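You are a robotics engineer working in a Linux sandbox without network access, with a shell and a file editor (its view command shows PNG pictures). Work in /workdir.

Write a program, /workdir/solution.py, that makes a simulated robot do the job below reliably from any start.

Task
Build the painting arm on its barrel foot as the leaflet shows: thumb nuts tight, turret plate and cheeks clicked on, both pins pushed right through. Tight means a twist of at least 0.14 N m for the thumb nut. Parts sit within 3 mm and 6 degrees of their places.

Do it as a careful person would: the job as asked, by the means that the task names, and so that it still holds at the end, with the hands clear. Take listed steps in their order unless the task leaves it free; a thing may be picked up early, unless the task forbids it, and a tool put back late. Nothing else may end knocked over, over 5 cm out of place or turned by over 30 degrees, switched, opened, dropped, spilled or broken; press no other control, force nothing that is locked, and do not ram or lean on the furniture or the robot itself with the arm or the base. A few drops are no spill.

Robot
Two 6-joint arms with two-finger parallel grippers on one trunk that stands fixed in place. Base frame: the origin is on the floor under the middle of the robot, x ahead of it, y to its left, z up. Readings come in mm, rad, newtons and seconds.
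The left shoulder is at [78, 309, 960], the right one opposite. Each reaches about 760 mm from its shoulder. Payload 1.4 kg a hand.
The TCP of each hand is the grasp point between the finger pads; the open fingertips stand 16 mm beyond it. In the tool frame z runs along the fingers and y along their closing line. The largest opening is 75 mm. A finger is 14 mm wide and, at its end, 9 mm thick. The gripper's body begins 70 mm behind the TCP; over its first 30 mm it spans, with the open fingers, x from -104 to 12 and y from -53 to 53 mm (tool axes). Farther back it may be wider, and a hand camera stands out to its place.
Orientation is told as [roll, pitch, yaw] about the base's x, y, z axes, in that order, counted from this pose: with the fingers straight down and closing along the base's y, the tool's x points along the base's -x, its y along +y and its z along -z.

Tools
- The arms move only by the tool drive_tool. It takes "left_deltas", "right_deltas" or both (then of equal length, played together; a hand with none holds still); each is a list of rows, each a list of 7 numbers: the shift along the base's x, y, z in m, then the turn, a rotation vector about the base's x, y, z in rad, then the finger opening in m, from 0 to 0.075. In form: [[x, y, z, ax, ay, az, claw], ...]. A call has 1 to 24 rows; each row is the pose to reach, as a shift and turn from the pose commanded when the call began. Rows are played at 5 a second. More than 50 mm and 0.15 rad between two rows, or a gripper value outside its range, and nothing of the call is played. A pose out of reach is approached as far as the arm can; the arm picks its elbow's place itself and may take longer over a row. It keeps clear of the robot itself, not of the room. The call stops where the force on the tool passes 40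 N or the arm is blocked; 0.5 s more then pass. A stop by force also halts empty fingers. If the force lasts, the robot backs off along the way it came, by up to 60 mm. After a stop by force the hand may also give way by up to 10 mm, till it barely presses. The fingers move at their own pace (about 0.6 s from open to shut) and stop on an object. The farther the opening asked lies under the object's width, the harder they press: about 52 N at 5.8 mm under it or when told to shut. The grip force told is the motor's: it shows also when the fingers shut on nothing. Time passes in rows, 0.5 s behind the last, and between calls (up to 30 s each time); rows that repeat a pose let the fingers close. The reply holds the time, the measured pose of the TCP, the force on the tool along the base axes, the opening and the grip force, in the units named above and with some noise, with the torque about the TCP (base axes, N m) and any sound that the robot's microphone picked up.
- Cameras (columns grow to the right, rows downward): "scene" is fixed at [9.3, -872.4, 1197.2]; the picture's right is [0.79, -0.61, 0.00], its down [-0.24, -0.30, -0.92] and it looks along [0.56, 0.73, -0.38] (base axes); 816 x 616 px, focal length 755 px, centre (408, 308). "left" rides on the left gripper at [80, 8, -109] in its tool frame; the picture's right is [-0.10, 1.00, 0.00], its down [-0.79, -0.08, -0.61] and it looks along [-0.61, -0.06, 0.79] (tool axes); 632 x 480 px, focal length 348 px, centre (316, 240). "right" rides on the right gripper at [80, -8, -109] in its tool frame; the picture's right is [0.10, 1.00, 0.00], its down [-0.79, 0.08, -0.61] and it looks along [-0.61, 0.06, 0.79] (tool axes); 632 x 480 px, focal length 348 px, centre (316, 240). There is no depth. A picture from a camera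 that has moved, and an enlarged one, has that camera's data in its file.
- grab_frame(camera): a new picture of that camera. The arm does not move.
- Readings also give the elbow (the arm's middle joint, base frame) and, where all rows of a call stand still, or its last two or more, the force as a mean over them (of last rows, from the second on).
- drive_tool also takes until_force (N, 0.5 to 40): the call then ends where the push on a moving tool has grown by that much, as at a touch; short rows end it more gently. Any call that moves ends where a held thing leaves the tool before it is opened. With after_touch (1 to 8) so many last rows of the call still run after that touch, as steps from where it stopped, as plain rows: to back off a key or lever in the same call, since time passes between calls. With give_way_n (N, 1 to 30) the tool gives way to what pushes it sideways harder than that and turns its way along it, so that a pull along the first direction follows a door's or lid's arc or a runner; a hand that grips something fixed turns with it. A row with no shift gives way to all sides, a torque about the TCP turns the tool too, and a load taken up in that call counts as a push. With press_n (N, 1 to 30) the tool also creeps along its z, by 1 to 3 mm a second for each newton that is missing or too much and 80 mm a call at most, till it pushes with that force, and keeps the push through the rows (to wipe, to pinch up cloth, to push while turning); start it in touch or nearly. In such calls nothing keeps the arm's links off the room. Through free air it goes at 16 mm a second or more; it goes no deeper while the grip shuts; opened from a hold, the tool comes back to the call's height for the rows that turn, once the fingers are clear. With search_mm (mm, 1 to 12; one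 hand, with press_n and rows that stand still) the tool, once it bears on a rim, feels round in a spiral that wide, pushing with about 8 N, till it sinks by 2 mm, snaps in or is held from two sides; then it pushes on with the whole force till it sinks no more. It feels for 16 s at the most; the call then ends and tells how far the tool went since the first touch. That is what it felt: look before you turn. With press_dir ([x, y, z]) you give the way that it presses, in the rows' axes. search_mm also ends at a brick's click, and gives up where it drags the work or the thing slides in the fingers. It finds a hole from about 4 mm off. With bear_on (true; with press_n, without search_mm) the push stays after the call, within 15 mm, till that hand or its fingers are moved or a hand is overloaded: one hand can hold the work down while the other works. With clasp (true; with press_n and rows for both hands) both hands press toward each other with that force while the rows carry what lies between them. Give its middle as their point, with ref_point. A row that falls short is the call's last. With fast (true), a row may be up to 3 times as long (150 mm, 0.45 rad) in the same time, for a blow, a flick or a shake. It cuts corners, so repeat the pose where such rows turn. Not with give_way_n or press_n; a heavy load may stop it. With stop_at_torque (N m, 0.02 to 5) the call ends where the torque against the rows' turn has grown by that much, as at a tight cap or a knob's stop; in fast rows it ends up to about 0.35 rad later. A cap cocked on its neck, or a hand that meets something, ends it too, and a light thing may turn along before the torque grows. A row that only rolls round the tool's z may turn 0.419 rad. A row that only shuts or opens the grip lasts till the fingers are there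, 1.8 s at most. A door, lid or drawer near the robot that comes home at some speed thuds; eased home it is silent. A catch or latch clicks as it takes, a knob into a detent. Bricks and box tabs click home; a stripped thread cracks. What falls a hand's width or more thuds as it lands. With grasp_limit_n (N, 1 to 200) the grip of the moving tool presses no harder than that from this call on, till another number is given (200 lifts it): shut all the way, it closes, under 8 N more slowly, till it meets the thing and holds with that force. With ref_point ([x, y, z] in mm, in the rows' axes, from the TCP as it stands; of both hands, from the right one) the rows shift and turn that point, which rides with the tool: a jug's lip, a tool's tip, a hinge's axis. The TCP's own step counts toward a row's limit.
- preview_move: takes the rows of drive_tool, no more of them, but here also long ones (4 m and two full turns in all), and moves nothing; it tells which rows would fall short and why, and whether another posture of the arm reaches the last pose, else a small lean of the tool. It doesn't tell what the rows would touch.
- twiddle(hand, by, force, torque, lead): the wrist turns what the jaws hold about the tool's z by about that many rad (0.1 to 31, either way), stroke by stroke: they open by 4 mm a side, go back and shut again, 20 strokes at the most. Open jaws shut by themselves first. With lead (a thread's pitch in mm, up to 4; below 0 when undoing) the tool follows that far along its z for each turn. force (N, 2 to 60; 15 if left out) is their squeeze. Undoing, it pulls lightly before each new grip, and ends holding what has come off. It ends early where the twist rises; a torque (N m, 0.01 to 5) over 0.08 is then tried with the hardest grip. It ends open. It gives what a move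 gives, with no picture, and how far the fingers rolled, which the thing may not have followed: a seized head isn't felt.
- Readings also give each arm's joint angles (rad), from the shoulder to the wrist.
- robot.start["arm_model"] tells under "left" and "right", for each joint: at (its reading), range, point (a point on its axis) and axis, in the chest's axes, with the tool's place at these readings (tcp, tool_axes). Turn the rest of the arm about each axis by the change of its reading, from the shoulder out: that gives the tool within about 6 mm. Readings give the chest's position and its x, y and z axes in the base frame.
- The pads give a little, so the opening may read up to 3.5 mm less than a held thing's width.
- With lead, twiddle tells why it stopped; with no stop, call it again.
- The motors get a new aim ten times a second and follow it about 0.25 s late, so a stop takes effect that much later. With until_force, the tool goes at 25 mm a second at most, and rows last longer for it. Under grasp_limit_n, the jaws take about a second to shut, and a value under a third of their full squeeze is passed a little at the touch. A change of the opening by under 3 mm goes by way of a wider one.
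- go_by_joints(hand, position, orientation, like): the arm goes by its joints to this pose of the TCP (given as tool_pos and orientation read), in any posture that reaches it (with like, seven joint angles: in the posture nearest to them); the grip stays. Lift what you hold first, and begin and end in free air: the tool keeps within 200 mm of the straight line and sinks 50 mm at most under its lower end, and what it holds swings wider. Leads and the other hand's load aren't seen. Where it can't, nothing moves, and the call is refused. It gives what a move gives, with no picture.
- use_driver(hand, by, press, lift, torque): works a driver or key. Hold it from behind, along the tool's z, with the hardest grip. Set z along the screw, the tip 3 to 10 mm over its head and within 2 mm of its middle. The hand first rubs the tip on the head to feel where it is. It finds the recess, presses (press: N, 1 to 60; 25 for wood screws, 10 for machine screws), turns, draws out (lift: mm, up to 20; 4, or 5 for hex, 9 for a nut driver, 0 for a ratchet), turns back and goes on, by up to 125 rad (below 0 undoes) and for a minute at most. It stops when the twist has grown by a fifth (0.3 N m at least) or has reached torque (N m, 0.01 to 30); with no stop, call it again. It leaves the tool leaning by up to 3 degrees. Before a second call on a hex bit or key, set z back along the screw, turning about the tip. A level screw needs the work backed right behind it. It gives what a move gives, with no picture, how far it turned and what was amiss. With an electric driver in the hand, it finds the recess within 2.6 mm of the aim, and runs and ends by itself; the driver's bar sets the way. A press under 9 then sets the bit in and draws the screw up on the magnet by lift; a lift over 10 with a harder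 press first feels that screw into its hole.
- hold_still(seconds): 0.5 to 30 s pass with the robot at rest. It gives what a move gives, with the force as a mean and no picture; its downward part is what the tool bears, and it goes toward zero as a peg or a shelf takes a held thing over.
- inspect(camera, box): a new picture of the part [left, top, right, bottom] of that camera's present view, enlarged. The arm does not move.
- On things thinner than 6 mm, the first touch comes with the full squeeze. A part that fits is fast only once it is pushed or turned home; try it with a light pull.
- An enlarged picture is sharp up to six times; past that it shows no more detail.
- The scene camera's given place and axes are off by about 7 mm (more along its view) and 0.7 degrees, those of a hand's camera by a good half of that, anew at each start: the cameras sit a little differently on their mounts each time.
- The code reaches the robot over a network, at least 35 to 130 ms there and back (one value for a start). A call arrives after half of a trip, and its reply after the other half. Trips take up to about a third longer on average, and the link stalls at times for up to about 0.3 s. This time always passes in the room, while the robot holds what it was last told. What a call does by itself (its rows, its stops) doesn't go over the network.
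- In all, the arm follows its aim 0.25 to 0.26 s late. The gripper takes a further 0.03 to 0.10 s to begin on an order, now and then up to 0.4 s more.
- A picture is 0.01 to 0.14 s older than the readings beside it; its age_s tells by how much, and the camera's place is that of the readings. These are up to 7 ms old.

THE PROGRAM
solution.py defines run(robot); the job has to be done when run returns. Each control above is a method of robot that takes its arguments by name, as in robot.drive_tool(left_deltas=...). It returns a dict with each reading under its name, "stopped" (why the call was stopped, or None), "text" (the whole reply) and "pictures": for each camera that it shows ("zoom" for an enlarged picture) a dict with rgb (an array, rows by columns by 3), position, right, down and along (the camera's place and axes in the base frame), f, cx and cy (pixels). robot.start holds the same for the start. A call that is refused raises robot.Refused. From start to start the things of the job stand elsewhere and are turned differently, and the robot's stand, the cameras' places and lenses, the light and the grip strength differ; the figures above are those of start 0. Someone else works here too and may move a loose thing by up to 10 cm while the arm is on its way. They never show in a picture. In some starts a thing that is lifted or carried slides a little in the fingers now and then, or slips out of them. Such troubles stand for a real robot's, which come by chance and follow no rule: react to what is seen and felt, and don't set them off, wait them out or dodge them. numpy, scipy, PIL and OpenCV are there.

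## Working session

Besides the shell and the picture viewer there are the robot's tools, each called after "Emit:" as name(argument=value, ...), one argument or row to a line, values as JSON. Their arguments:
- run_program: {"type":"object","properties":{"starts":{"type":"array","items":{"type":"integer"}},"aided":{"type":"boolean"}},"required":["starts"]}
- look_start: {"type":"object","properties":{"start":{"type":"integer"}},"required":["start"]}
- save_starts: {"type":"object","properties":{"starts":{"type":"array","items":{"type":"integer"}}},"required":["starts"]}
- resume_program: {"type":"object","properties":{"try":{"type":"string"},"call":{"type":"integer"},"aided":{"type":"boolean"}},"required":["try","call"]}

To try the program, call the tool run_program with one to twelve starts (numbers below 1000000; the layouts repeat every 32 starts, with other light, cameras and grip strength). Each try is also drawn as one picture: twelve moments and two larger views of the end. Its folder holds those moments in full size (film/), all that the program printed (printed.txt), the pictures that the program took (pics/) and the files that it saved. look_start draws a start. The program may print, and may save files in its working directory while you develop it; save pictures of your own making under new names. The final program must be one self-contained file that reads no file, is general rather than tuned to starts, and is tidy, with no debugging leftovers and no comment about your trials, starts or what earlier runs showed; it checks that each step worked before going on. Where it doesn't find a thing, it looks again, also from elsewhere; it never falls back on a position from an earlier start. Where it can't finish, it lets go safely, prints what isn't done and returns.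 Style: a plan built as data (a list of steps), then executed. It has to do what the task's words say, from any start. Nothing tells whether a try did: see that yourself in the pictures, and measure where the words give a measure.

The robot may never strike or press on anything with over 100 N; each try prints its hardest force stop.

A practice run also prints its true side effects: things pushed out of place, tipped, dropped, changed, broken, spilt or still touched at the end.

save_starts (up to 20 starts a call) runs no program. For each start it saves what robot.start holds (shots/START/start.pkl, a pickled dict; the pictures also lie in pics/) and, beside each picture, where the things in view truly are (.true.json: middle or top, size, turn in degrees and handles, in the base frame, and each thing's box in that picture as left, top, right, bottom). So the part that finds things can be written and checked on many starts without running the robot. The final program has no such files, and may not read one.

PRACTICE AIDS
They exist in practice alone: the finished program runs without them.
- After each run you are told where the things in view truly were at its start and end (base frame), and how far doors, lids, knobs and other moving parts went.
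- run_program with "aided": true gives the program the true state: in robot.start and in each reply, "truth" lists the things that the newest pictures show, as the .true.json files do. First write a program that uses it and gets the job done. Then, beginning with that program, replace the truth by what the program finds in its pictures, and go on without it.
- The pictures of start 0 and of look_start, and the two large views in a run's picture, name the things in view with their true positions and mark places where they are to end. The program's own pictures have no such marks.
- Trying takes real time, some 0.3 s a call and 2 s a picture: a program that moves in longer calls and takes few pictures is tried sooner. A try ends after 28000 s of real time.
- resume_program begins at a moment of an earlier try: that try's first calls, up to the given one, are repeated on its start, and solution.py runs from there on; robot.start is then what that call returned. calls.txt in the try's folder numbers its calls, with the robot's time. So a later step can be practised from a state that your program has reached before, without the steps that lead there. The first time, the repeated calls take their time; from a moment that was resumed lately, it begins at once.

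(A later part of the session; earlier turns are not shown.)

```bash
cd /workdir; cat src/25_arm.py src/40_room.py src/50_grasp.py src/55_plan.py
```

```text
# ---------------------------------------------------------------- the arms

SIDES = {"right": 1, "left": -1}
DOWN = np.diag([-1.0, 1, -1])
LOW = vec(-2.583, -1.536, 0.035, -1.536, 0.035, -2.059)
HIGH = vec(3.019, 2.059, 3.054, 1.536, 3.107, 2.059)
WRIST_TO_TCP = vec(44, 0, 166.3)
WIDEST = 75.0
FINGER_SECTIONS = [(16, -5.1, 0, 2.95), (1, -18.3, 0, 5.3), (-14, -32.3, 1, 8.4), (-29, -44.8, 1.75, 15.2),
                   (-42, -62.8, 3.1, 20.1), (-49, -96, 3, 24), (-62, -96, 3, 25)]


def finger(side):
    """One finger with its pad at y = 0."""
    layers = [layer(rect(back, 6.1, side * inner, side * outer), z) for z, back, inner, outer in FINGER_SECTIONS]
    return [np.r_[a, b] for a, b in zip(layers, layers[1:])]


FINGERS = {side: Shape(finger(side)) for side in (1, -1)}
FINGER_STEPS = [(16.3, -7, 8.5), (5.2, -32, 9.7), (-10, -32, 17.5), (-12.7, -53, 17.5), (-33, -81, 23.5), (-47, -96, 26)]
FINGER_BULK = [box(back, 7, 0, outer, z - 24, z) for z, back, outer in FINGER_STEPS]
FINGER_TIP, FINGER_ROOT = Shape(FINGER_BULK[:2], step=2), Shape(FINGER_BULK[2:], step=4)
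PALM = Shape([box(-102, 11, -51, 51, -94, -62), turned(-44, 0, [(29, -92), (29, -192)], n=10),
              box(-94, -70, -18, 18, -112, -92)], step=8)
LENS = Shape([box(73, 104, -22, 22, -137, -106), box(0, 73, -13, 13, -128, -116)], step=8)
LIMBS = [Shape([box(-42, 42, -45, 45, -45, 305)], step=15),
         Shape([np.r_[box(-45, 45, -42, 42, -40, 85), box(200, 282, -42, 42, 22, 96)]], step=15),
         Shape([box(-32, 68, -32, 32, -30, 108)], step=10)]
TRUNK = Shape([box(-62, 152, -500, 500, -140, -66), turned(0, 0, [(112, -66), (112, 500)], n=12),
               *mirrored(turned(60, 300, [(62, -66), (62, 50)], n=10), 1)], step=25)


def fingers_at(T, opening):
    return [(FINGERS[side], T @ pose((0, side * opening / 2, 0))) for side in (1, -1)]


def limb_poses(side, q):
    """Upper arm, forearm, wrist and tool for these joint angles, from the chest."""
    A = rz(side * q[0])
    upper = pose(vec(60, -300 * side, 0) + 20 * A[:, 0], A @ ry(q[1]))
    fore = pose(put(upper, (0, 0, 264)), A @ ry(q[1] + q[2] - np.pi / 2))
    W = A @ ry(q[1] + q[2] + q[3] - np.pi)
    wrist = pose(put(fore, (245, 0, 60)) - 74 * W[:, 2], W)
    R = W @ rx(-side * (q[4] - np.pi / 2)) @ rz(-side * q[5]) @ DOWN
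    return upper, fore, wrist, pose(wrist[:3, 3] + R @ WRIST_TO_TCP, R)


def joint_axes(side, q):
    """A point on each joint's axis, its direction, and the torque (N m) that the arm's weight puts on it."""
    upper, fore, wrist, tool = limb_poses(side, q)
    points = np.array([(60, -300 * side, 0), upper[:3, 3], fore[:3, 3], put(wrist, (0, 0, 74)), *[wrist[:3, 3]] * 2])
    axes = np.array([side * EZ, *[upper[:3, 1]] * 3, -side * wrist[:3, 0], side * tool[:3, 2]])
    centres = np.r_[(points[1:4] + points[2:5]) / 2, [points[4] + 70 * tool[:3, 2]]]
    borne = vec(1.5, 1.0, 0.5, 0.9) * (vec(1, 2, 3, 5) >= np.arange(6)[:, None])
    levers = (borne[..., None] * (centres - points[:, None])).sum(1)
    return points, axes, 9.81e-3 * (np.cross(levers, -EZ) * axes).sum(1)


def joints_for(side, T):
    """The joint angles for tool poses (..., 4, 4) from the chest; nan where there are none."""
    R = T[..., :3, :3]
    w = T[..., :3, 3] - R @ WRIST_TO_TCP - (60, -300 * side, 0)
    bearing = np.arctan2(w[..., 1], w[..., 0])
    c, s, U = np.cos(bearing)[..., None], np.sin(bearing)[..., None], R * (-1, 1, -1)
    ahead, left, up = c * U[..., 0, :] + s * U[..., 1, :], c * U[..., 1, :] - s * U[..., 0, :], U[..., 2, :]
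    pitch = np.arctan2(ahead[..., 2], up[..., 2])
    front = np.cos(pitch)[..., None] * ahead - np.sin(pitch)[..., None] * up
    r, z = np.hypot(w[..., 0], w[..., 1]) - 20 + 74 * np.sin(pitch), w[..., 2] + 74 * np.cos(pitch)
    forearm_length = np.hypot(245, 60)
    cos = (r * r + z * z - 264 ** 2 - forearm_length ** 2) / (2 * 264 * forearm_length)
    bend = np.where(np.abs(cos) < 0.99, np.arccos(cos.clip(-1, 1)), np.nan)
    shoulder = np.arctan2(r, z) - np.arctan2(forearm_length * np.sin(bend), 264 + forearm_length * cos)
    elbow = bend + np.arctan2(60, 245)
    return np.stack([side * bearing, shoulder, elbow, np.pi + pitch - shoulder - elbow,
                     np.pi / 2 + side * np.arcsin(left[..., 2].clip(-1, 1)),
                     side * np.arctan2(front[..., 1], front[..., 0])], -1)


def leeway(q):
    """How far the nearest joint is from its end."""
    return np.nan_to_num(np.minimum(q - LOW, HIGH - q).min(-1), nan=-1.0)


class Arm:
    """One arm: where its tool truly is for given joint readings, learned from its camera's pictures.

    The errors are a Kalman filter's state: joint offsets, sag under the arm's weight, the shoulder's place,
    the camera's mount, a local rest that changes slowly with the posture, and the encoders' rounding.
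    """
    OFFSET, SAG, BASE, MOUNT, LOCAL, ROUNDING = (slice(k, k + 6) for k in range(0, 36, 6))
    LOCAL_SPREAD, ROUNDING_SPREAD = spread(0.7, 0.12), np.eye(6) * 0.0007 ** 2

    def __init__(self, hand, chest, mount):
        self.hand, self.side, self.chest, self.mount = hand, SIDES[hand], chest, mount
        self.errors = np.zeros(36)
        self.errors[self.SAG] = (0, 0.0008, 0.002, 0.009, 0.025, 0)
        self.cov = block_diag(np.diag((vec(0.6, 0.8, 1.0, 2, 2, 2) * DEG) ** 2),
                              np.diag(vec(0, 0.0006, 0.003, 0.005, 0.01, 0) ** 2), spread((9, 12, 4), 0.5),
                              spread(1.5, 0.4), self.LOCAL_SPREAD, self.ROUNDING_SPREAD)
        self.q = self.aim = None
        self.aim_checks = 0
        self.opening = self.width = WIDEST
        self.load = None

    def take(self, reply):
        """Takes in the readings of a reply."""
        q = np.delete(reply[self.hand + "_joint angles"], 2)
        self.read = pose(reply[self.hand + "_tool_pos"],
                         Rotation.from_euler("xyz", reply[self.hand + "_orientation"]).as_matrix() @ DOWN)
        self.width = reply[self.hand + "_width"]
        self.force = vec(*reply.get(self.hand + "_mean force", reply[self.hand + "_force"]))
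        self.torque = vec(*reply[self.hand + "_wrist_torque"])
        if self.q is not None and (q != self.q).any():
            kept = np.ones(36)
            kept[self.LOCAL], kept[self.ROUNDING] = np.exp(-norm(q - self.q) / 0.5), 0
            self.errors *= kept
            self.cov *= np.outer(kept, kept)
            self.cov[self.LOCAL, self.LOCAL] += (1 - kept[self.LOCAL][0] ** 2) * self.LOCAL_SPREAD
            self.cov[self.ROUNDING, self.ROUNDING] += self.ROUNDING_SPREAD
        self.q = q

    def forget_aim(self):
        """Takes the commanded pose (from the chest) to be the one that is read."""
        self.aim, self.aim_checks = limb_poses(self.side, self.q)[3], 1

    def check_aim(self):
        """In free air the readings scatter about the commanded pose."""
        self.aim_checks = min(self.aim_checks + 1, 6)
        self.aim = nudged(self.aim, gap(self.aim, limb_poses(self.side, self.q)[3]) / self.aim_checks)

    def aimed(self):
        """The true pose that the tool is commanded to."""
        return self.tool(joints_for(self.side, self.aim))

    def true_angles(self, q):
        e = self.errors
        return q + e[self.OFFSET] + e[self.ROUNDING] * (q is self.q) + e[self.SAG] * joint_axes(self.side, q)[2]

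    def base(self):
        return nudged(self.chest, self.errors[self.BASE], put(self.chest, (60, -300 * self.side, 0)))

    def tool(self, q=None):
        """The tool's true pose on the mat for these readings (the present ones if none)."""
        T = self.base() @ limb_poses(self.side, self.true_angles(self.q if q is None else q))[3]
        return nudged(T @ nudged(pose(), self.errors[self.MOUNT]), self.errors[self.LOCAL])

    def slopes(self, pivot):
        """How the tool's pose, about the pivot, changes with the errors."""
        def rigid(R, about):
            return np.block([[R, np.cross(R.T, pivot - about).T], [np.zeros((3, 3)), R]])

        points, axes, torques = joint_axes(self.side, self.true_angles(self.q))
        base, T = self.base(), self.tool()
        points, axes = put(base, points), axes @ base[:3, :3].T
        J = np.r_[np.cross(axes, pivot - points).T, axes.T]
        return np.c_[J, J * torques, rigid(np.eye(3), points[0]), rigid(T[:3, :3], T[:3, 3]),
                     rigid(np.eye(3), T[:3, 3]), J]

    def camera(self):
        """The camera's pose and its covariance."""
        T = self.tool() @ self.mount
        H = self.slopes(T[:3, 3])
        return T, H @ self.cov @ H.T

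    def learn(self, seen, cov):
        """Takes in a measured pose of the camera."""
        before, H = self.errors.copy(), self.slopes(seen[:3, 3])
        gain = self.cov @ H.T @ np.linalg.inv(H @ self.cov @ H.T + cov)
        for _ in range(3):
            self.errors = before + gain @ (gap(self.tool() @ self.mount, seen) + H @ (self.errors - before))
        self.cov = self.cov - gain @ H @ self.cov
        self.cov = (self.cov + self.cov.T) / 2

    def rough_joints(self, T):
        """Joint readings for many true tool poses, good enough to plan with."""
        return joints_for(self.side, inv(self.base()) @ T) - (self.true_angles(UPRIGHT) - UPRIGHT)

    def joints(self, T):
        """The joint readings at which the tool truly has this pose; nan if there are none."""
        q = self.rough_joints(T)
        for _ in range(2):
            if leeway(q) > -0.5:
                q = q + self.rough_joints(T) - self.rough_joints(self.tool(q))
        return q

    def bodies(self, q=None):
        """The arm as (shape, pose) bodies: two fingers, palm, lens, then the limbs from the wrist back."""
        q = self.q if q is None else q
        T, base = self.tool(q), self.base()
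        limbs = [(shape, base @ P) for shape, P in zip(LIMBS, limb_poses(self.side, self.true_angles(q)))]
        return [*fingers_at(T, self.width), (PALM, T), (LENS, T), *limbs[::-1]]


UPRIGHT = vec(0, 0.7, 1.1, 1.3, np.pi / 2, 0)
# ---------------------------------------------------------------- room to move

MARGINS, MAP_CELLS = (1.0, 3.0, 7.0, 14.0), (1.0, 1.5, 3.0, 4.0)
MAP_LOW, MAP_HIGH = vec(-700, -760), vec(460, 760)
TIGHT, ROOMY, WIDE = (0, 1, 2), (1, 2, 3), (3, 3, 3)


@functools.lru_cache(300)
def tops(shape, place, level):
    """The heights of a placed shape, grown by a margin, as (slices, patch) pieces of a map."""
    T, margin, cell, patches = np.reshape(place, (4, 4)), MARGINS[level], MAP_CELLS[level], []
    for solid in shape.solids:
        normals, corners = solid.normals @ T[:3, :3].T, put(T, solid.corners)[:, :2]
        low, high = ((np.clip(c, MAP_LOW, MAP_HIGH) - MAP_LOW) // cell
                     for c in (corners.min(0) - margin - cell, corners.max(0) + margin + cell))
        x, y = (MAP_LOW[k] + (np.arange(low[k], high[k]) + 0.5) * cell for k in (0, 1))
        top, bottom = np.full((2, len(x), len(y)), vec(1e4, -1e4)[:, None, None], np.float32)
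        for n, d in zip(normals, solid.offsets - normals @ T[:3, 3] - margin):
            z = -(n[0] * x[:, None] + n[1] * y + d) / (n[2] if abs(n[2]) > 1e-4 else 1e-4)
            np.minimum(top, z, top) if n[2] >= -1e-4 else np.maximum(bottom, z, bottom)
        patches.append((tuple(map(slice, low.astype(int), high.astype(int))), np.where(top > bottom, top, TABLE)))
    return patches


class Room:
    """The space above a set of bodies, as height maps with narrower and wider margins."""

    def __init__(self, bodies):
        self.bodies, self.maps = bodies, {}

    def heights(self, level):
        if level not in self.maps:
            size = ((MAP_HIGH - MAP_LOW) // MAP_CELLS[level]).astype(int)
            heights = self.maps[level] = np.full(size, TABLE + MARGINS[level], np.float32)
            for shape, T in self.bodies:
                for where, patch in tops(shape, tuple(T.ravel()), level):
                    np.maximum(heights[where], patch, heights[where])
        return self.maps[level]

    def headroom(self, points, level):
        heights = self.heights(level)
        i, j = (((points[..., k] - MAP_LOW[k]) / MAP_CELLS[level]).astype(np.int32).clip(0, heights.shape[k] - 1)
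                for k in (0, 1))
        return points[..., 2] - heights[i, j]

    def takes(self, poses, points, level):
        """For each pose, whether the points that ride on it are all in the free."""
        rows, points = poses[:, :3].astype(np.float32), np.c_[points, np.ones(len(points))].T.astype(np.float32)
        return np.concatenate([self.headroom((rows[k:k + 200] @ points).swapaxes(1, 2), level).min(1) > 0
                               for k in range(0, len(rows), 200)] + [np.zeros(0, bool)])

    def takes_hand(self, tools, openings, levels, rough=False):
        """For each tool pose, whether the hand has room with its fingers that far open."""
        free, halves = np.ones(len(tools), bool), np.minimum(np.reshape(openings, (-1, 1)), WIDEST) / 2
        for shape, step, level, side in ((FINGER_TIP, 3.5, levels[0], 1), (FINGER_TIP, 3.5, levels[0], -1),
                                         (PALM, 11, levels[2], 0), (LENS, 11, levels[2], 0),
                                         (FINGER_ROOT, 6, levels[1], 1), (FINGER_ROOT, 6, levels[1], -1)):
            poses = shifted(tools, side * halves * tools[:, :3, 1])[free]
            free[free] = self.takes(poses, (shape.hull if rough else shape.cover(step)) * (1, side or 1, 1), level)
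        return free

    def takes_path(self, arm, path, levels, openings):
        """Whether the arm, with what it holds, can pass through these joint readings."""
        limbs = np.array([limb_poses(arm.side, q) for q in path])
        ends = [arm.tool(path[k]) @ inv(arm.base() @ limbs[k, 3]) for k in (0, -1)]
        tools = np.array([(ends[0] + share * (ends[1] - ends[0])) @ arm.base() @ T
                          for share, T in zip(np.linspace(0, 1, len(path)), limbs[:, 3])])
        return (all(self.takes_hand(tools, opening, levels).all() for opening in openings)
                and all(self.takes(arm.base() @ limbs[:, k], LIMBS[k].cover(20), 3).all() for k in (1, 2))
                and (not arm.load or self.takes(tools @ arm.load.in_hand, arm.load.shape.cover(4), levels[0]).all()))

    def route(self, arm, goal, openings):
        """Joint readings to pass on the way to the goal's, as low as is safe; None if there is no way."""
        ends = [[(lift, q) for lift in (0, 30, 60, 100, 150, 220) for q in [raised(arm, end, lift)] if q is not None
                 and (not lift or self.takes_path(arm, joint_line(arm, end, q)[1:], TIGHT, openings))]
                for end in (arm.q, goal)]
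        for (_, a), (_, b) in sorted(itertools.product(*ends), key=lambda pair: pair[0][0] + pair[1][0]):
            if self.takes_path(arm, joint_line(arm, a, b), WIDE, openings):
                return [a, b, goal]
        return None


def pieces(A, B, step):
    """In how many steps of that length a move between two poses is made; a turn counts at an arm of 300 mm."""
    move = gap(A, B)
    return max(norm(move[:3]), 300 * norm(move[3:])) / step


def joint_line(arm, a, b, step=12.0):
    tools = [limb_poses(arm.side, q)[3] for q in np.linspace(a, b, 7)]
    return np.linspace(a, b, int(6 * max(pieces(A, B, step) for A, B in zip(tools, tools[1:]))) + 2)


def raised(arm, q, lift):
    """The joint readings with the tool that much higher, and nearer to the shoulder if need be."""
    T = arm.tool(q)
    inward = unit((put(arm.chest, (60, -300 * arm.side, 0)) - T[:3, 3]) * (1, 1, 0))
    for share in (0, 0.3, 0.6, 1, -0.3):
        up = arm.joints(shifted(T, lift * (EZ + share * inward))) if lift else q
        if leeway(up) > 0.04 or not lift:
            return up
    return None


# ---------------------------------------------------------------- choosing grasps

PUT_DOWN_COST = 3.0


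class Grasps:
    """The ways to hold a kind of part: tool poses in its frame, by [variant, family]."""

    def __init__(self, kind):
        found, points = [], kind.shape.cover(2.5)
        for (point, axis, width, cost), side, turn, (depth, extra) in itertools.product(
                kind.grips, (1, -1), np.arange(0, 360, 10) * DEG, ((7, 0), (11, 0.15), (13.5, 0.5))):
            z = rot(axis * turn) @ (EX if axis[2] else EZ)
            T = pose(point - depth * z, np.column_stack([np.cross(side * axis, z), side * axis, z]))
            x, y, z = put(inv(T), points).T
            under_finger = (x < 8.5) & np.any([(z < end + 1.5) & (x > back - 1.5) for end, back, _ in FINGER_STEPS], 0)
            if not ((under_finger & (np.abs(y) > width / 2 + 0.8)) | (z < np.where(x < 16, -52, -95))).any():
                found.append((T, width, cost + extra))
        tools, self.widths, self.costs = (np.array(column) for column in zip(*found))
        self.tools = np.array(kind.variants)[:, None] @ tools


grasps_of = functools.cache(Grasps)


@dataclass
class Transfer:
    """One pick and place. The part is first taken to be turned by 'relabel', which leaves it looking the same."""
    arm: Arm
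    relabel: np.ndarray
    grasp: np.ndarray
    width: float
    rest: np.ndarray | None
    cost: float


class Planner:
    """Finds how to bring a part to its goal, by way of put-downs on the mat where one grasp won't do."""

    def __init__(self, room, arms, kind):
        self.room, self.arms, self.kind, self.grasps = room, arms, kind, grasps_of(kind)

    def holds(self, T, way=-EZ, stroke=20.0, among=True, rough=False):
        """The cost of each [arm, variant, family] hold on the part at T, where it comes in along the way."""
        tools = T @ self.grasps.tools
        costs = np.full((len(self.arms), *tools.shape[:2]), np.inf)
        for arm, out, allowed in zip(self.arms, costs, np.broadcast_to(among, costs.shape)):
            index = np.nonzero(allowed & (tools[..., 2, 2] < 0.1))
            at, widths = tools[index], self.grasps.widths[index[1]]
            q = arm.rough_joints(np.array([at, shifted(at, -(stroke + 12) * way), backed(at, 35)]))
            spare = np.minimum(leeway(q), q[..., 2] - 0.35).min(0)
            wrist = put(inv(arm.chest), at[:, :3, 3] - 170 * at[:, :3, 2])
            ok = (spare > 0.08) & (arm.side * wrist[:, 1] < 170)
            checks = [(at, 8, True)] + ([] if rough else [(at, 8, False), (at, 0, False), (backed(at, 20), 8, False),
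                                                          (shifted(at, -stroke * way), 0, False)])
            for poses, extra, hull_only in checks:
                ok[ok] = self.room.takes_hand(poses[ok], widths[ok] + extra, TIGHT, hull_only)
            cramped = np.ones(len(at))
            cramped[ok] = ~self.room.takes_hand(at[ok], widths[ok] + 14, ROOMY, rough)
            lean = np.arccos((at[:, :3, 2] @ way).clip(-1, 1))
            out[index] = np.where(ok, lean + 0.5 * cramped + 4 * (0.3 - spare).clip(0) + 0.1 * np.abs(q[0, :, 5]), np.inf)
        return costs

    def spots(self):
        """Some open places on the mat, each with its distance from the nearest thing."""
        cell = MAP_CELLS[1]
        bare = np.abs(self.room.heights(1) - MARGINS[1]) < 0.1
        space, found = cv2.distanceTransform(bare.astype(np.uint8), cv2.DIST_L2, 5) * cell, []
        for _ in range(5):
            i, j = np.unravel_index(space.argmax(), space.shape)
            found.append((np.r_[MAP_LOW + vec(i, j) * cell, 0], space[i, j]))
            cv2.circle(space, (int(j), int(i)), int(90 / cell), 0, -1)
        return found

    def stopovers(self):
        """Poses in which the part can be put down: (pose, holds' costs, cost of lying so)."""
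        found, spots, flat = [], self.spots(), Room([])
        for rest, lean in self.kind.rests:
            tools = shifted(rest @ self.grasps.tools, TABLE * EZ)
            among = flat.takes_hand(tools.reshape(-1, 4, 4), np.tile(self.grasps.widths + 8, len(tools)), TIGHT, True)
            radius = norm(put(rest, self.kind.shape.hull)[:, :2], axis=1).max()
            for (spot, space), yaw in itertools.product(spots, np.arange(0, 359 / self.kind.symmetry(rest), 30) * DEG):
                if space > radius + 4:
                    T = pose(spot, rz(yaw)) @ rest
                    costs = self.holds(T, among=among.reshape(tools.shape[:2]), rough=True)
                    found.append((T, costs.min(1), PUT_DOWN_COST + 0.15 / lean + 10 / (space - radius)))
        return found

    def transfers(self, start, lift, goal, way, stroke):
        """The first moves of the plans that lead from the start to the goal, best first."""
        picks = self.holds(start, stroke=lift) + self.grasps.costs
        places = self.holds(goal, way, stroke)
        options = self.best(picks, places, None, 0.0)
        if not options or options[0].cost > PUT_DOWN_COST + 1.5:
            stopovers, to_go, values = self.stopovers(), places.min(1), []
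            for _ in range(3):
                values = [cost + (holds + self.grasps.costs + to_go).min() for _, holds, cost in stopovers]
                to_go = np.min([to_go] + [s[1] + value for s, value in zip(stopovers, values)], 0)
            totals = [(picks.min(1) + s[1]).min() + value for s, value in zip(stopovers, values)]
            for k in np.argsort(totals)[:min(8, np.isfinite(totals).sum())]:
                options += self.best(picks, self.holds(stopovers[k][0]), stopovers[k][0], values[k])[:4]
        return sorted(options, key=lambda option: option.cost)

    def best(self, picks, places, rest, to_go):
        """The cheapest pairs of a pick and a place with the same hold."""
        variants, options = self.kind.variants, []
        totals = picks.min(1) + places.min(1)
        for a, family in zip(*np.unravel_index(np.argsort(totals, None)[:40], totals.shape)):
            pairs = picks[a, :, family, None] + places[a, :, family] + 0.4 * (1 - np.eye(len(variants)))
            i, j = np.unravel_index(pairs.argmin(), pairs.shape)
            if np.isfinite(pairs[i, j]):
                options.append(Transfer(self.arms[a], variants[i] @ inv(variants[j]), self.grasps.tools[j, family],
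                                        self.grasps.widths[family], rest, pairs[i, j] + to_go))
        return sorted(options, key=lambda option: option.cost)


# ---------------------------------------------------------------- the plan

@dataclass
class Step:
    """One part to fit. Its place is given in the frame of the earlier step's part that takes it."""
    name: str
    kind: Kind
    on: str
    place: tuple
    stroke: float
    home: tuple | None = None
    lift: float = 20.0
    way: np.ndarray = field(default_factory=lambda: -EZ)
    nose: tuple = (0, 0, 0)
    slack: float = 0.0
    force: float = 5.0
    finish: str = "seat"


PLAN = [
    Step("battery", BATTERY, "barrel", (0, -33.6, 18), 28),
    Step("base servo", SERVO, "barrel", (0, 0, 18), 28, nose=(0, 10, 0)),
    Step("far spacer", SPACER, "barrel", (42, 0, 46), 30),
    Step("near spacer", SPACER, "barrel", (-42, 0, 46), 30),
    Step("bridge plate", BRIDGE, "barrel", (0, 0, 58), 20, home=(-35, 125, 8)),
    Step("far thumb nut", NUT, "barrel", (42, 0, 63), 13, finish="screw"),
    Step("near thumb nut", NUT, "barrel", (-42, 0, 63), 13, finish="screw"),
    Step("bearing ring", RING, "base servo", (0, 0, 45), 15, home=(-30, 205, 8), slack=4),
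    Step("turret plate", TURRET, "base servo", (0, 0, 51), 9, home=(70, 180, 8), force=15, finish="click"),
    Step("far cheek", CHEEK, "turret plate", (15.1, 24.5, 0), 10, home=(70, 280, 1), force=15, finish="click"),
    Step("near cheek", CHEEK, "turret plate", (-15.1, 24.5, 0), 10, home=(-5, 280, 1), force=15, finish="click"),
    Step("upper link", LINK, "turret plate", (0, 24.5, 3.8), 50, home=(80, -320, 0), lift=30),
    Step("shoulder pin", SHOULDER_PIN, "upper link", (-18.1, 0, 38.2), 44, home=(-130, -130, 15), way=EX,
         nose=(44, 0, 0), force=8),
    Step("forearm", FOREARM, "upper link", (0, 0, 100.2), 31, nose=(0, 0, -14)),
    Step("elbow pin", ELBOW_PIN, "upper link", (-11.9, 0, 100.2), 32, home=(-130, -190, 15), way=EX,
         nose=(32, 0, 0), force=6),
    Step("wrist block", BLOCK, "forearm", (0, -83.9, 2.1), 19.5, force=3),
    Step("wrist servo", WRIST_SERVO, "wrist block", (0, 18, 5.8), 16, slack=2, force=3),
    Step("brush", BRUSH, "wrist block", (0, -18, 21.8), 68, home=(-80, -310, 70), lift=75, nose=(0, 0, -68), force=3),
]
```

```bash
cd /workdir; cat src/60_bench.py src/70_build.py dev/harness.py dev/lib.py dev/t_plan.py
```

```text
# ---------------------------------------------------------------- the bench: what is known, looks and moves

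SIGHT = vec(-np.sin(20 * DEG), 0, np.cos(20 * DEG))
PARKED = vec(-0.45, -0.15, 1.3, 1.2, np.pi / 2, 0)


class Trouble(Exception):
    """Something did not go as planned."""


@dataclass(eq=False)
class Part:
    kind: Kind
    T: np.ndarray
    cov: np.ndarray
    in_hand: np.ndarray | None = None

    @property
    def shape(self):
        return self.kind.shape

    @property
    def centre(self):
        return put(self.T, self.shape.centre)


class Bench:
    def __init__(self, robot):
        self.robot, self.arms, self.casts = robot, [], {}
        self.scene = self.furniture = None
        self.fitted = {"barrel": Part(BARREL, pose(), spread(0.2, 0.1))}
        self.parts = [self.fitted["barrel"]]

    def call(self, tool, **arguments):
        reply = getattr(self.robot, tool)(**arguments)
        for arm in self.arms:
            if arm.hand + "_joint angles" in reply:
                arm.take(reply)
        self.follow_loads()
        return reply

    def follow_loads(self):
        for arm in self.arms:
            if arm.load:
                arm.load.T = arm.tool() @ arm.load.in_hand

    def bodies(self, but=None):
        return [(MAT, pose()), (STANDS, pose()), *[(p.shape, p.T) for p in self.parts if p is not but]]

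    def landmarks(self):
        return [(MAT, pose()), (BARREL.shape, self.fitted["barrel"].T)]

    def room(self, but=None):
        return Room(self.bodies(but) + self.furniture)

    # ---- moves

    def drive(self, arm, path, opening=None, **options):
        """Drives through the joint readings, a row each, and returns the last reply. No path: only the fingers move."""
        arm.opening = arm.opening if opening is None else min(opening, WIDEST)
        poses = [limb_poses(arm.side, q)[3] for q in path] or [arm.aim]
        while poses:
            moves = itertools.takewhile(lambda m: norm(m[3:]) < 2.4, (gap(arm.aim, T) for T in poses[:24]))
            rows = [[*(m[:3] / 1000).tolist(), *m[3:].tolist(), float(arm.opening) / 1000] for m in moves]
            reply = self.call("drive_tool", **{arm.hand + "_deltas": rows}, **options)
            arm.aim, poses = poses[len(rows) - 1], poses[len(rows):]
            if reply["stopped"] or "press_n" in options:
                arm.forget_aim()
                break
        return reply

    def straight(self, arm, goal, step=15.0, **options):
        """Moves the tool along a straight line."""
        start = arm.aimed()
        move, count = gap(start, goal), int(pieces(start, goal, step)) + 1
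        path = np.array([arm.joints(nudged(start, move * k / count)) for k in range(1, count + 1)])
        if not leeway(path).min() > 0.02:
            raise Trouble("a straight move would leave the arm's reach")
        return self.drive(arm, path if options else [*path, path[-1], path[-1]], **options)

    def glide(self, arm, goal, step=12.0):
        """A straight move through free air."""
        if self.straight(arm, goal, step)["stopped"]:
            raise Trouble("the arm was stopped")
        arm.check_aim()

    def travel(self, arm, goal, opening=None):
        """Moves the tool to the goal over the things on the table."""
        q = arm.joints(goal)
        openings = {arm.width, arm.width if opening is None else min(opening, WIDEST)}
        route = self.room(arm.load).route(arm, q, openings) if leeway(q) > 0.03 else None
        if route is None:
            raise Trouble("there is no free way for the arm")
        for via in route:
            path = joint_line(arm, arm.q, via, 26 if arm.load else 36)[1:]
            if via is route[-1] or norm(via - arm.q) > 0.03 and norm(via - q) > 1e-6:
                if self.drive(arm, [*path, path[-1]], opening)["stopped"]:
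                    raise Trouble("the arm was stopped on its way")
                arm.check_aim()

    def park(self, arm):
        goal = arm.tool(PARKED)
        if norm(gap(arm.tool(), goal)[:3]) > 60:
            self.travel(arm, goal)

    def viewpoint(self, arm, focus, distance, roll=0.0):
        """A tool pose from which the hand's camera looks down on the focus past the fingers."""
        x, y, _ = put(inv(arm.chest), focus) - (60, -300 * arm.side, 0)
        room = self.room(arm.load)
        for share, pitch in itertools.product((1, 0.5, 0), sorted(np.arange(-40, 51, 10) * DEG, key=abs)):
            R = rz(np.arctan2(y, x)) @ ry(-pitch) @ rz(share * roll) @ DOWN
            T = pose(focus - R @ (distance * SIGHT + arm.mount[:3, 3]), R)
            q = arm.joints(T)
            if leeway(q) > 0.12 and 0.55 < q[2] < 2.0 and room.takes_path(arm, np.array([q]), WIDE, [WIDEST]):
                return T
        raise Trouble("there is no place to look from")

    # ---- looks

    def picture(self, camera, box=None):
        reply = self.call("inspect", camera=camera, box=box) if box else self.call("grab_frame", camera=camera)
        return reply["pictures"]["zoom" if box else camera]

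    def blockers(self, camera):
        return [body for arm in self.arms for body in arm.bodies()[:3 if arm.hand == camera else None]]

    def view(self, picture, camera, T, cov):
        view = View(picture, T, self.blockers(camera))
        view.cov, view.cast = cov, self.casts.get(camera)
        return view

    def enlarged(self, camera, wide, focus, size):
        """A closer view of that many mm around the focus."""
        half = np.clip(wide.f * size / wide.depth(focus) / wide.size[1], 1 / 6, 1) * wide.size / 2
        middle = wide.pixel(focus).clip(half, wide.size - half)
        return self.view(self.picture(camera, [*(middle - half).tolist(), *(middle + half).tolist()]),
                         camera, wide.T, wide.cov)

    def scene_view(self, focus=None, size=0):
        if focus is None:
            return self.view(self.picture("scene"), "scene", self.scene.T, self.scene.cov)
        return self.enlarged("scene", self.scene, focus, size)

    def look(self, arm, *closer):
        """The hand camera's views, wide and of each (focus, size). The arm learns from them where it is."""
        picture = self.picture(arm.hand)
        if pieces(picture_pose(picture), arm.read @ arm.told_mount, 0.5) > 1:
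            self.call("hold_still", seconds=0.5)
            picture = self.picture(arm.hand)
        expected, cov = arm.camera()
        wide, bodies = self.view(picture, arm.hand, expected, cov), self.bodies()
        prior = 3 * cov + spread(0.5, 0.1)
        lost = np.trace(wide.doubt_at(wide.on_level(wide.middle * (1, 0.5)))[:2, :2]) > 25
        if lost and square_to_grid(wide):
            step_to_grid(wide)
            fit_camera([wide], spread(1.5, 0.4), bodies, self.landmarks()[:1])
            (best, shift), (second, _) = cell_scores(wide, self.landmarks(), 2)[:2]
            wide.T, prior, lost = shifted(wide.T, shift), spread(1.5, 0.4), best < 1.25 * second
        fit = fit_camera([wide], prior, bodies, self.landmarks())
        log("look", arm.hand, lost, fit.score, fit.support, gap(expected, wide.T), np.trace(cov[:3, :3]) ** 0.5)  # DEV
        if lost or fit.score < 0.25 or fit.support < 12:
            wide.T = expected
            return [wide, *(self.enlarged(arm.hand, wide, *c) for c in closer)]
        wide.cov = 2 * fit.cov + spread(0.1, 0.03)
        self.casts.setdefault(arm.hand, wide.cast)
        arm.learn(wide.T, wide.cov)
        self.follow_loads()
        wide.blockers = self.blockers(arm.hand)
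        return [wide, *(self.enlarged(arm.hand, wide, *c) for c in closer)]

    # ---- the first survey

    def survey(self):
        """Finds the mat, places the cameras and the arms on it, and returns views of all that lies about."""
        start = self.robot.start
        picture = start["pictures"]["scene"]
        T = find_mat(picture)
        if T is None:
            picture = self.picture("scene")
            T = find_mat(picture)
        if T is None:
            raise Trouble("the mat is not to be seen")
        told = picture_pose(picture)
        origin = np.r_[(told @ inv(T) + shifted(told, -T[:3, 3]))[:2, 3] / 2, MAT_HEIGHT]
        chest = pose(start["chest position"] - origin)
        self.furniture = [(TRUNK, chest), (CLOTH, pose()), (LEAFLET, pose((190, 0, 0)))]
        for hand in SIDES:
            self.arms.append(arm := Arm(hand, chest, None))
            arm.take(start)
            arm.forget_aim()
            arm.told_mount = inv(arm.read) @ picture_pose(start["pictures"][hand])
            arm.mount = true_mount([View(start["pictures"][hand], arm.told_mount)], arm.told_mount)
        self.parts += [Part(s.kind, pose(s.home), spread((0.5, 0.5, 0.3), (0.3, 0.3, 1))) for s in PLAN if s.home]
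        for arm in self.arms:
            self.park(arm)
        self.scene = self.view(self.picture("scene"), "scene", T, spread(0.3, 0.02))
        views = [self.scene] + [self.scene_view(vec(x, y, 0), 260) for x in (-110, 90) for y in (-310, -40, 240)]
        views.append(self.scene_view(30 * EZ, 170))
        fit_camera(views, spread(1.5, 0.15), self.bodies(), self.landmarks(), 4)
        self.casts["scene"] = self.scene.cast
        for arm in self.arms:
            for x, y, roll in ((-20, 130, 0), (-120, 130, 1.2), (-130, 330, 0), (-30, 300, -1.2), (110, 330, 0), (110, 100, 0)):
                self.travel(arm, self.viewpoint(arm, vec(x, -20 - y * arm.side, 0), 330, roll * arm.side), WIDEST)
                views += self.look(arm)
            self.park(arm)
        self.furniture[0] = TRUNK, pose(np.mean([arm.base()[:3, 3] for arm in self.arms], 0))
        return views

    def find(self, kinds, views):
        """Looks in the views for a loose part of each of the kinds; returns the kinds that it didn't find."""
        spots, missing = blobs(views, self.bodies() + [(CLOTH, pose())], {kind.colour for kind in kinds}), []
        for kind in kinds:
            best = None
            for spot in spots[kind.colour]:
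                taken = any(p.shape.distance(put(inv(p.T), [spot]))[0] < 4 for p in self.parts)
                if not taken and not (best and best.score > 0.33):
                    fit = recognise(kind, spot, views, self.bodies())
                    log("find", kind.colour, spot, fit and (fit.score, fit.support, fit.T))  # DEV
                    best = fit if fit and (not best or fit.score > best.score) else best
            if best and best.score > 0.27:
                self.parts.append(Part(kind, best.T, 4 * best.cov + lying_doubt(0.5, 1, best.tipped)))
            else:
                missing.append(kind)
        return missing


# ---------------------------------------------------------------- handling parts

class Builder(Bench):
    def watch(self, arm, focus, size):
        """Views of the focus by the hand's camera and the fixed one."""
        wide, close = self.look(arm, (focus, size))
        return [close, self.scene_view(focus, size), wide]

    def refit(self, part, views, *doubts):
        """Fits the part to the views from each of the doubts about its pose, and keeps the best fit if it is good."""
        sights = sights_of(views, self.bodies(part), part.centre, part.shape.radius + 8)
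        fits = [fit_shape(part.shape, part.T, part.cov + doubt, sights) for doubt in doubts]
        fit = max(fits, key=lambda f: f.score - 0.02 * fits.index(f))
        log("refit", name_of(part.kind), [(f.score, gap(part.T, f.T)) for f in fits], fit.support, fit.doubt())  # DEV
        if fit.score < 0.2:
            return False
        part.T, part.cov = fit.T, 2 * fit.cov
        return True

    def grip(self, arm, opening):
        self.drive(arm, [arm.q], opening)

    def standoff(self, arm, grasp, opening):
        room = self.room()
        for back, height in ((60, 70), (45, 60), (35, 45), (35, 0)):
            T = backed(grasp, back)
            T = shifted(T, max(0, height - put(T, 16 * EZ)[2]) * EZ)
            q = arm.joints(T)
            if leeway(q) > 0.06 and room.takes_path(arm, np.array([q]), ROOMY, [opening]):
                break
        return T

    def pick(self, part, move, lift):
        arm, part.T = move.arm, part.T @ move.relabel
        for other in self.arms:
            if other is not arm:
                self.park(other)
        room, grasp = self.room(part), part.T @ move.grasp
        approach = np.array([backed(grasp, back) for back in (0, 10, 20)])
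        opening = next((move.width + extra for extra in (20, 14)
                        if room.takes_hand(approach, move.width + extra + 2, TIGHT).all()), move.width + 8)
        self.travel(arm, self.standoff(arm, grasp, opening), opening)
        views = self.watch(arm, part.centre, 2 * part.shape.radius + 25)
        seen = self.refit(part, views, spread(0.5, 1), spread((4, 4, 1), (2, 2, 8)))
        show("approach", views, [(part.shape, part.T)])  # DEV
        if not seen:
            raise Trouble("the part is no longer where it was")
        grasp = part.T @ move.grasp
        self.settle(arm, backed(grasp, 24), 1.5)
        self.straight(arm, grasp, 6, until_force=12)
        self.settle(arm, grasp, 1.0, 2)
        log("at grasp", gap(arm.tool(), grasp), arm.force)  # DEV
        self.grip(arm, max(move.width - 7, 0))
        log("closed", move.width, arm.width, gap(arm.tool(), grasp), arm.force)  # DEV
        views = self.look(arm, (part.centre, 2 * part.shape.radius + 15))
        tool = arm.tool()
        miss = gap(pose(), inv(tool) @ grasp) * (1, 0, 1, 0, 1, 0)
        part.T = tool @ nudged(pose(), miss) @ inv(move.grasp)
        part.cov = spread((0.6, 0.6, 0.6), (1, 1.5, 1), tool[:3, :3])
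        self.refit(part, views, spread(0, 0))
        show("closed", views, [(part.shape, part.T), *arm.bodies()[:2]])  # DEV
        arm.load, part.in_hand = part, inv(tool) @ part.T
        self.straight(arm, shifted(tool, lift * EZ), 10)
        log("lifted", arm.width, gap(pose(), part.in_hand @ move.grasp))  # DEV

    def goal(self, step):
        return self.fitted[step.on].T @ pose(step.place)

    def sight(self, arm, step):
        """Measures the held part and the one that takes it."""
        part, parent = arm.load, self.fitted[step.on]
        mouth = put(shifted(self.goal(step), -step.stroke * step.way), step.nose)
        views = self.watch(arm, (mouth + part.centre) / 2, 2 * part.shape.radius + norm(mouth - part.centre) / 2 + 25)
        self.refit(parent, views, spread(0.2, 0.2))
        R = arm.tool()[:3, :3]
        self.refit(part, views, spread(0.4, 0.7), spread((3, 0.7, 3), (1.5, 8, 1.5), R))
        part.in_hand = inv(arm.tool()) @ part.T
        show("sight", views, [(part.shape, part.T), (parent.shape, parent.T)])  # DEV
        log("MISS", self.miss(part, step), arm.force)  # DEV

    def miss(self, part, step):
        return gap(part.T @ pose(step.nose), self.goal(step) @ pose(step.nose))

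    def tool_at(self, arm, step, short):
        """The tool's pose with the held part that far short of its place."""
        return shifted(self.goal(step), -short * step.way) @ inv(arm.load.in_hand)

    def insert(self, arm, step):
        part = arm.load
        self.travel(arm, self.tool_at(arm, step, step.stroke + 12))
        self.sight(arm, step)
        for attempt in range(3):
            for _ in range(3):
                self.settle(arm, self.tool_at(arm, step, step.stroke + 3), 0.7, 2)
                self.sight(arm, step)
                miss = self.miss(part, step)
                if norm(np.cross(miss[:3], step.way)) < 0.7:
                    break
            self.straight(arm, self.tool_at(arm, step, step.slack - 3), 4, until_force=step.force + 2)
            log("pushed", self.miss(part, step), arm.force)  # DEV
            self.sight(arm, step)
            if self.miss(part, step)[:3] @ step.way < 1.5 + step.slack:
                return
        raise Trouble("it would not go in")

    def release(self, arm):
        part = arm.load
        self.grip(arm, arm.width + 10)
        arm.load = None
        self.straight(arm, backed(arm.tool(), 35), 10)
        return part

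    def fit(self, step):
        loose = [p for p in self.parts if p.kind is step.kind and p not in self.fitted.values()]
        part = min(loose, key=lambda p: norm(p.T[:3, 3] - (step.home or 0)))
        planner = Planner(self.room(part), self.arms, step.kind)
        moves = planner.transfers(part.T, step.lift, shifted(self.goal(step), -step.slack * step.way), step.way, step.stroke)
        move = moves[0]
        log("plan", move.arm.hand, move.cost, move.width, move.rest, part.T @ move.relabel @ move.grasp)  # DEV
        self.pick(part, move, step.lift)
        checkpoint(self, "held")  # DEV
        self.insert(move.arm, step)
        self.release(move.arm)
        views = self.watch(move.arm, part.centre, 2 * part.shape.radius + 25)
        self.refit(part, views, spread(0.5, 1), spread(2, 3))
        show("placed", views, [(part.shape, part.T)])  # DEV
        log("PLACED", step.name, self.miss(part, step))  # DEV
        self.fitted[step.name] = part

    def build(self):
        if not self.arms:
            self.find([SERVO, FOREARM, BATTERY, NUT, NUT, BLOCK, WRIST_SERVO, SPACER, SPACER], self.survey())
        for step in PLAN:
            if step.name not in self.fitted:
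                checkpoint(self, step.name)  # DEV
                if step.name == UPTO: return  # DEV
                self.fit(step)
"""Dev harness: logging robot, checkpoints, offline replay."""
import os
os.environ.setdefault('OMP_NUM_THREADS','1');os.environ.setdefault('OPENBLAS_NUM_THREADS','1')
import lib,pickle,time,io,json,traceback,glob
from lib import *
cv2.setNumThreads(1)
STATE=dict(n=0,t=0,f=None,t0=time.process_time(),ov=0,dir='.')
def fmt(x):
    if isinstance(x,(float,np.floating)): return '%.2f'%x
    if isinstance(x,np.ndarray) and x.shape==(6,): return '[%.1f %.1f %.1f|%.1f %.1f %.1f]'%(*x[:3],*(x[3:]/DEG))
    if isinstance(x,np.ndarray) and x.shape==(4,4): return fmt(gap(pose(),x))
    if isinstance(x,np.ndarray): return '['+' '.join('%.1f'%v for v in x.ravel())+']'
    if isinstance(x,(tuple,list)): return '('+' '.join(map(fmt,x))+')'
    return str(x)
def log(*a):
    if STATE['f'] is None: STATE['f']=open(STATE['dir']+'/log.txt','w')
    STATE['f'].write('%d '%STATE['n']+' '.join(map(fmt,a))+'\n');STATE['f'].flush()
def show(tag,views,bodies):
    os.makedirs(STATE['dir']+'/ov',exist_ok=True)
    for k,v in enumerate(views):
        cv2.imwrite(STATE['dir']+'/ov/%04d_%s_%d.jpg'%(STATE['n'],tag.replace(' ','_'),k),draw(v,bodies,'%d %s'%(STATE['n'],tag))[...,::-1],[1,90])
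lib.log=log;lib.show=show
NAMED={id(v):k for k,v in vars(lib).items() if isinstance(v,(Kind,Shape))}
NAMED.update({id(v.shape):k+'.shape' for k,v in vars(lib).items() if isinstance(v,Kind)})
NAMED.update({id(v):'PLAN[%d]'%k for k,v in enumerate(PLAN)});NAMED.update({id(v):'FINGERS[%d]'%k for k,v in FINGERS.items()})
NAMED.update({id(v):'LIMBS[%d]'%k for k,v in enumerate(LIMBS)})
def slim(d): return {k:v for k,v in d.items() if k not in('lifted','tint','mat','masks')}
def unslim(v,d): v.__dict__.update(d);v.masks={};v.lifted=cv2.GaussianBlur(LIFT[v.rgb],(0,0),0.7)
View.__getstate__=lambda s:slim(s.__dict__);View.__setstate__=unslim
class P(pickle.Pickler):
    def persistent_id(s,o): return 'None' if isinstance(o,(Logged,Replay)) else NAMED.get(id(o))
class U(pickle.Unpickler):
    def persistent_load(s,k): return eval(k,vars(lib))
def dump(o,path):
    with open(path,'wb') as f: P(f).dump(o)
def load(path): return U(open(path,'rb')).load()
def strip(r):
    r=dict(r);r['pictures']={k:{a:b for a,b in p.items() if a!='rgb'} for k,p in r.get('pictures',{}).items()};return r
class Logged:
    def __init__(s,robot,n=0):
        s.robot=robot;s.start=robot.start;s.Refused=robot.Refused;s.f=open('replies.pkl','wb');STATE['n']=n;s.truth=robot.start.get('truth',[])
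        pickle.dump((n,'start',{},strip(s.start)),s.f)
    def __getattr__(s,name):
        def f(**k):
            STATE['n']+=1
            try: r=getattr(s.robot,name)(**k)
            except s.Refused as e: log('REFUSED',name,e);raise
            pickle.dump((STATE['n'],name,k,strip(r)),s.f);s.f.flush();s.truth=r.get('truth',s.truth)
            if name not in('grab_frame','inspect'):
                extra=[l for l in r['text'].split('\n') if l.strip() and l.split(':')[0] not in r and 'picture' not in l[:12]]
                if extra or r['stopped']: log('  >',name,{a:b for a,b in k.items() if 'deltas' not in a},'STOP %s'%r['stopped'] if r['stopped'] else '',' / '.join(extra)[:420])
            return r
        return f
def replies(run):
    f=open(run+'/replies.pkl','rb');o=[]
    while True:
        try: o.append(pickle.load(f))
        except EOFError: return o
@functools.cache
def pic_numbers(run):
    nums=sorted({int(os.path.basename(f).split('_')[0]) for f in glob.glob(run+'/pics/*.png')});calls=[x[0] for x in replies(run) if x[1] in('grab_frame','inspect')]
    return {0:0,**dict(zip(calls,nums[len(nums)-len(calls):]))}
def with_rgb(run,n,r):
    r=dict(r);r['pictures']={k:dict(p,rgb=cv2.imread(f'{run}/pics/{pic_numbers(run)[n]:03d}_{k}.png')[...,::-1].copy()) for k,p in r['pictures'].items()};return r
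class Replay:
    Refused=KeyError
    def __init__(s,run,n=0):
        s.run=run;s.R={x[0]:x for x in replies(run)};STATE['n']=n;STATE['dir']='/workdir/view'
        if n==0: s.start=with_rgb(run,0,s.R[0][3])
    def __getattr__(s,name):
        def f(**k):
            STATE['n']+=1;n,nm,_,r=s.R[STATE['n']]
            if nm!=name: raise SystemExit(f'replay diverged at {n}: {nm} vs {name}')
            return with_rgb(s.run,n,r)
        return f
def checkpoint(b,tag=''):
    path='ck_%d.pkl'%STATE['n'];dump(b,path);log('CHECKPOINT',tag,'cpu %.0f'%time.process_time())
lib.checkpoint=checkpoint
def begin(robot):
    """A fresh Builder, or the one of the checkpoint named in dev/mode.json when resumed."""
    mode=json.load(open('/workdir/dev/mode.json'))
    if robot.start.get('time_s',1)==0: return Builder(Logged(robot)),mode
    run=glob.glob('/workdir/runs/%s*'%mode['run'])[0];b=load('%s/ck_%d.pkl'%(run,mode['call']));b.robot=Logged(robot,mode['call']);return b,mode
name_of=lib.name_of=lambda k:NAMED[id(k)]
import glob,os,pickle,sys,time,json
for _f in sorted(glob.glob('/workdir/src/[0-9]*.py')): exec(compile(open(_f).read(),_f,'exec'))
np.set_printoptions(precision=2,suppress=True,linewidth=170)
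def sheet(ims,cols):
    h=max(i.shape[0] for i in ims);w=max(i.shape[1] for i in ims);rows=(len(ims)+cols-1)//cols
    o=np.zeros((rows*h,cols*w,3),np.uint8)
    for k,i in enumerate(ims): o[k//cols*h:k//cols*h+i.shape[0],k%cols*w:k%cols*w+i.shape[1]]=i
    return o
def save(ims,c,name='a',scale=1):
    o=sheet(ims,c)
    if scale!=1: o=cv2.resize(o,None,fx=scale,fy=scale,interpolation=cv2.INTER_AREA)
    cv2.imwrite(f'/workdir/view/{name}.png',np.ascontiguousarray(o[...,::-1]))
def gam(i,g=.65): return (255*(i/255.)**g).astype(np.uint8)
def draw(v,bodies,text='',im=None,col=((255,0,0),(0,255,0),(0,255,255),(255,0,255),(255,255,0))):
    im=gam(v.rgb) if im is None else im
    for k,(s,T) in enumerate(bodies):
        P=v.outline(s,T,v.obstacles([b for j,b in enumerate(bodies) if j!=k],put(T,s.centre),s.radius),900)[0]
        for u in v.pixel(P): cv2.circle(im,(int((u[0]-.5)*16),int((u[1]-.5)*16)),10,col[k%len(col)],-1,cv2.LINE_AA,4)
    if text: cv2.putText(im,text,(3,18),0,.6,(0,0,0),3);cv2.putText(im,text,(3,18),0,.6,(255,255,0),1)
    return im
def ortho(v,T,w,h,s,step=5):
    W,H=int(w*s),int(h*s);u,vv=np.meshgrid((np.arange(W)-W/2)/s,(H/2-np.arange(H))/s)
    im=gam(sample(v.rgb,v.pixel(put(T,np.stack([u,vv,0*u],-1)))),.6);o=im.copy()
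    for x in np.arange(-400,400,step):
        c=(255,0,0) if x%(2*step)==0 else (0,160,255)
        a=int(round(W/2+x*s));cv2.line(o,(a,0),(a,H),c);a=int(round(H/2-x*s));cv2.line(o,(0,a),(W,a),c)
    im=cv2.addWeighted(im,.75,o,.25,0)
    for x in np.arange(-400,400,2*step):
        cv2.putText(im,f'{x:g}',(int(W/2+x*s)-8,12),0,.4,(255,0,0));cv2.putText(im,f'{x:g}',(0,int(H/2-x*s)+4),0,.4,(255,0,0))
    return im
from harness import *
STATE['dir']='view'
for s in map(int,sys.argv[1:]):
    b=load(f'dev/found_{s}.pkl');print('start',s,-b.furniture[0][1][:2,3].round())
    for st in PLAN:
        t0=time.time();goal=b.goal(st);o='';loose=[p for p in b.parts if p.kind is st.kind and p not in b.fitted.values()];part=min(loose,key=lambda p:norm(p.T[:3,3]-(st.home or 0)))
        P=Planner(b.room(part),b.arms,st.kind);T=part.T
        for hop in range(4):
            op=P.transfers(T,st.lift,shifted(goal,-st.way*st.slack),st.way,st.stroke)
            if not op: o+=' NONE picks %s places %s'%tuple(np.isfinite(x).sum((1,2)) for x in(P.holds(T,stroke=st.lift),P.holds(shifted(goal,-st.way*st.slack),st.way,st.stroke)))+fmt(T);break
            m=op[0];a=T@m.relabel@m.grasp;c=(goal if m.rest is None else m.rest)@m.grasp
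            o+=' | %s c%.1f w%.0f tilt %.0f>%.0f az %.0f'%(m.arm.hand[0],m.cost,m.width,angle(a[:3,2],-EZ)/DEG,angle(c[:3,2],-EZ)/DEG,np.arctan2(c[1,0],c[0,0])/DEG)
            if m.rest is None: break
            T=m.rest;o+=' @%d,%d'%tuple(T[:2,3])
        if os.environ.get('ALL') or 'NONE' in o or '@' in o or m.cost>3: print('  %-14s %.0fs'%(st.name,time.time()-t0),o,flush=True)
        part.T=goal;b.fitted[st.name]=part
```

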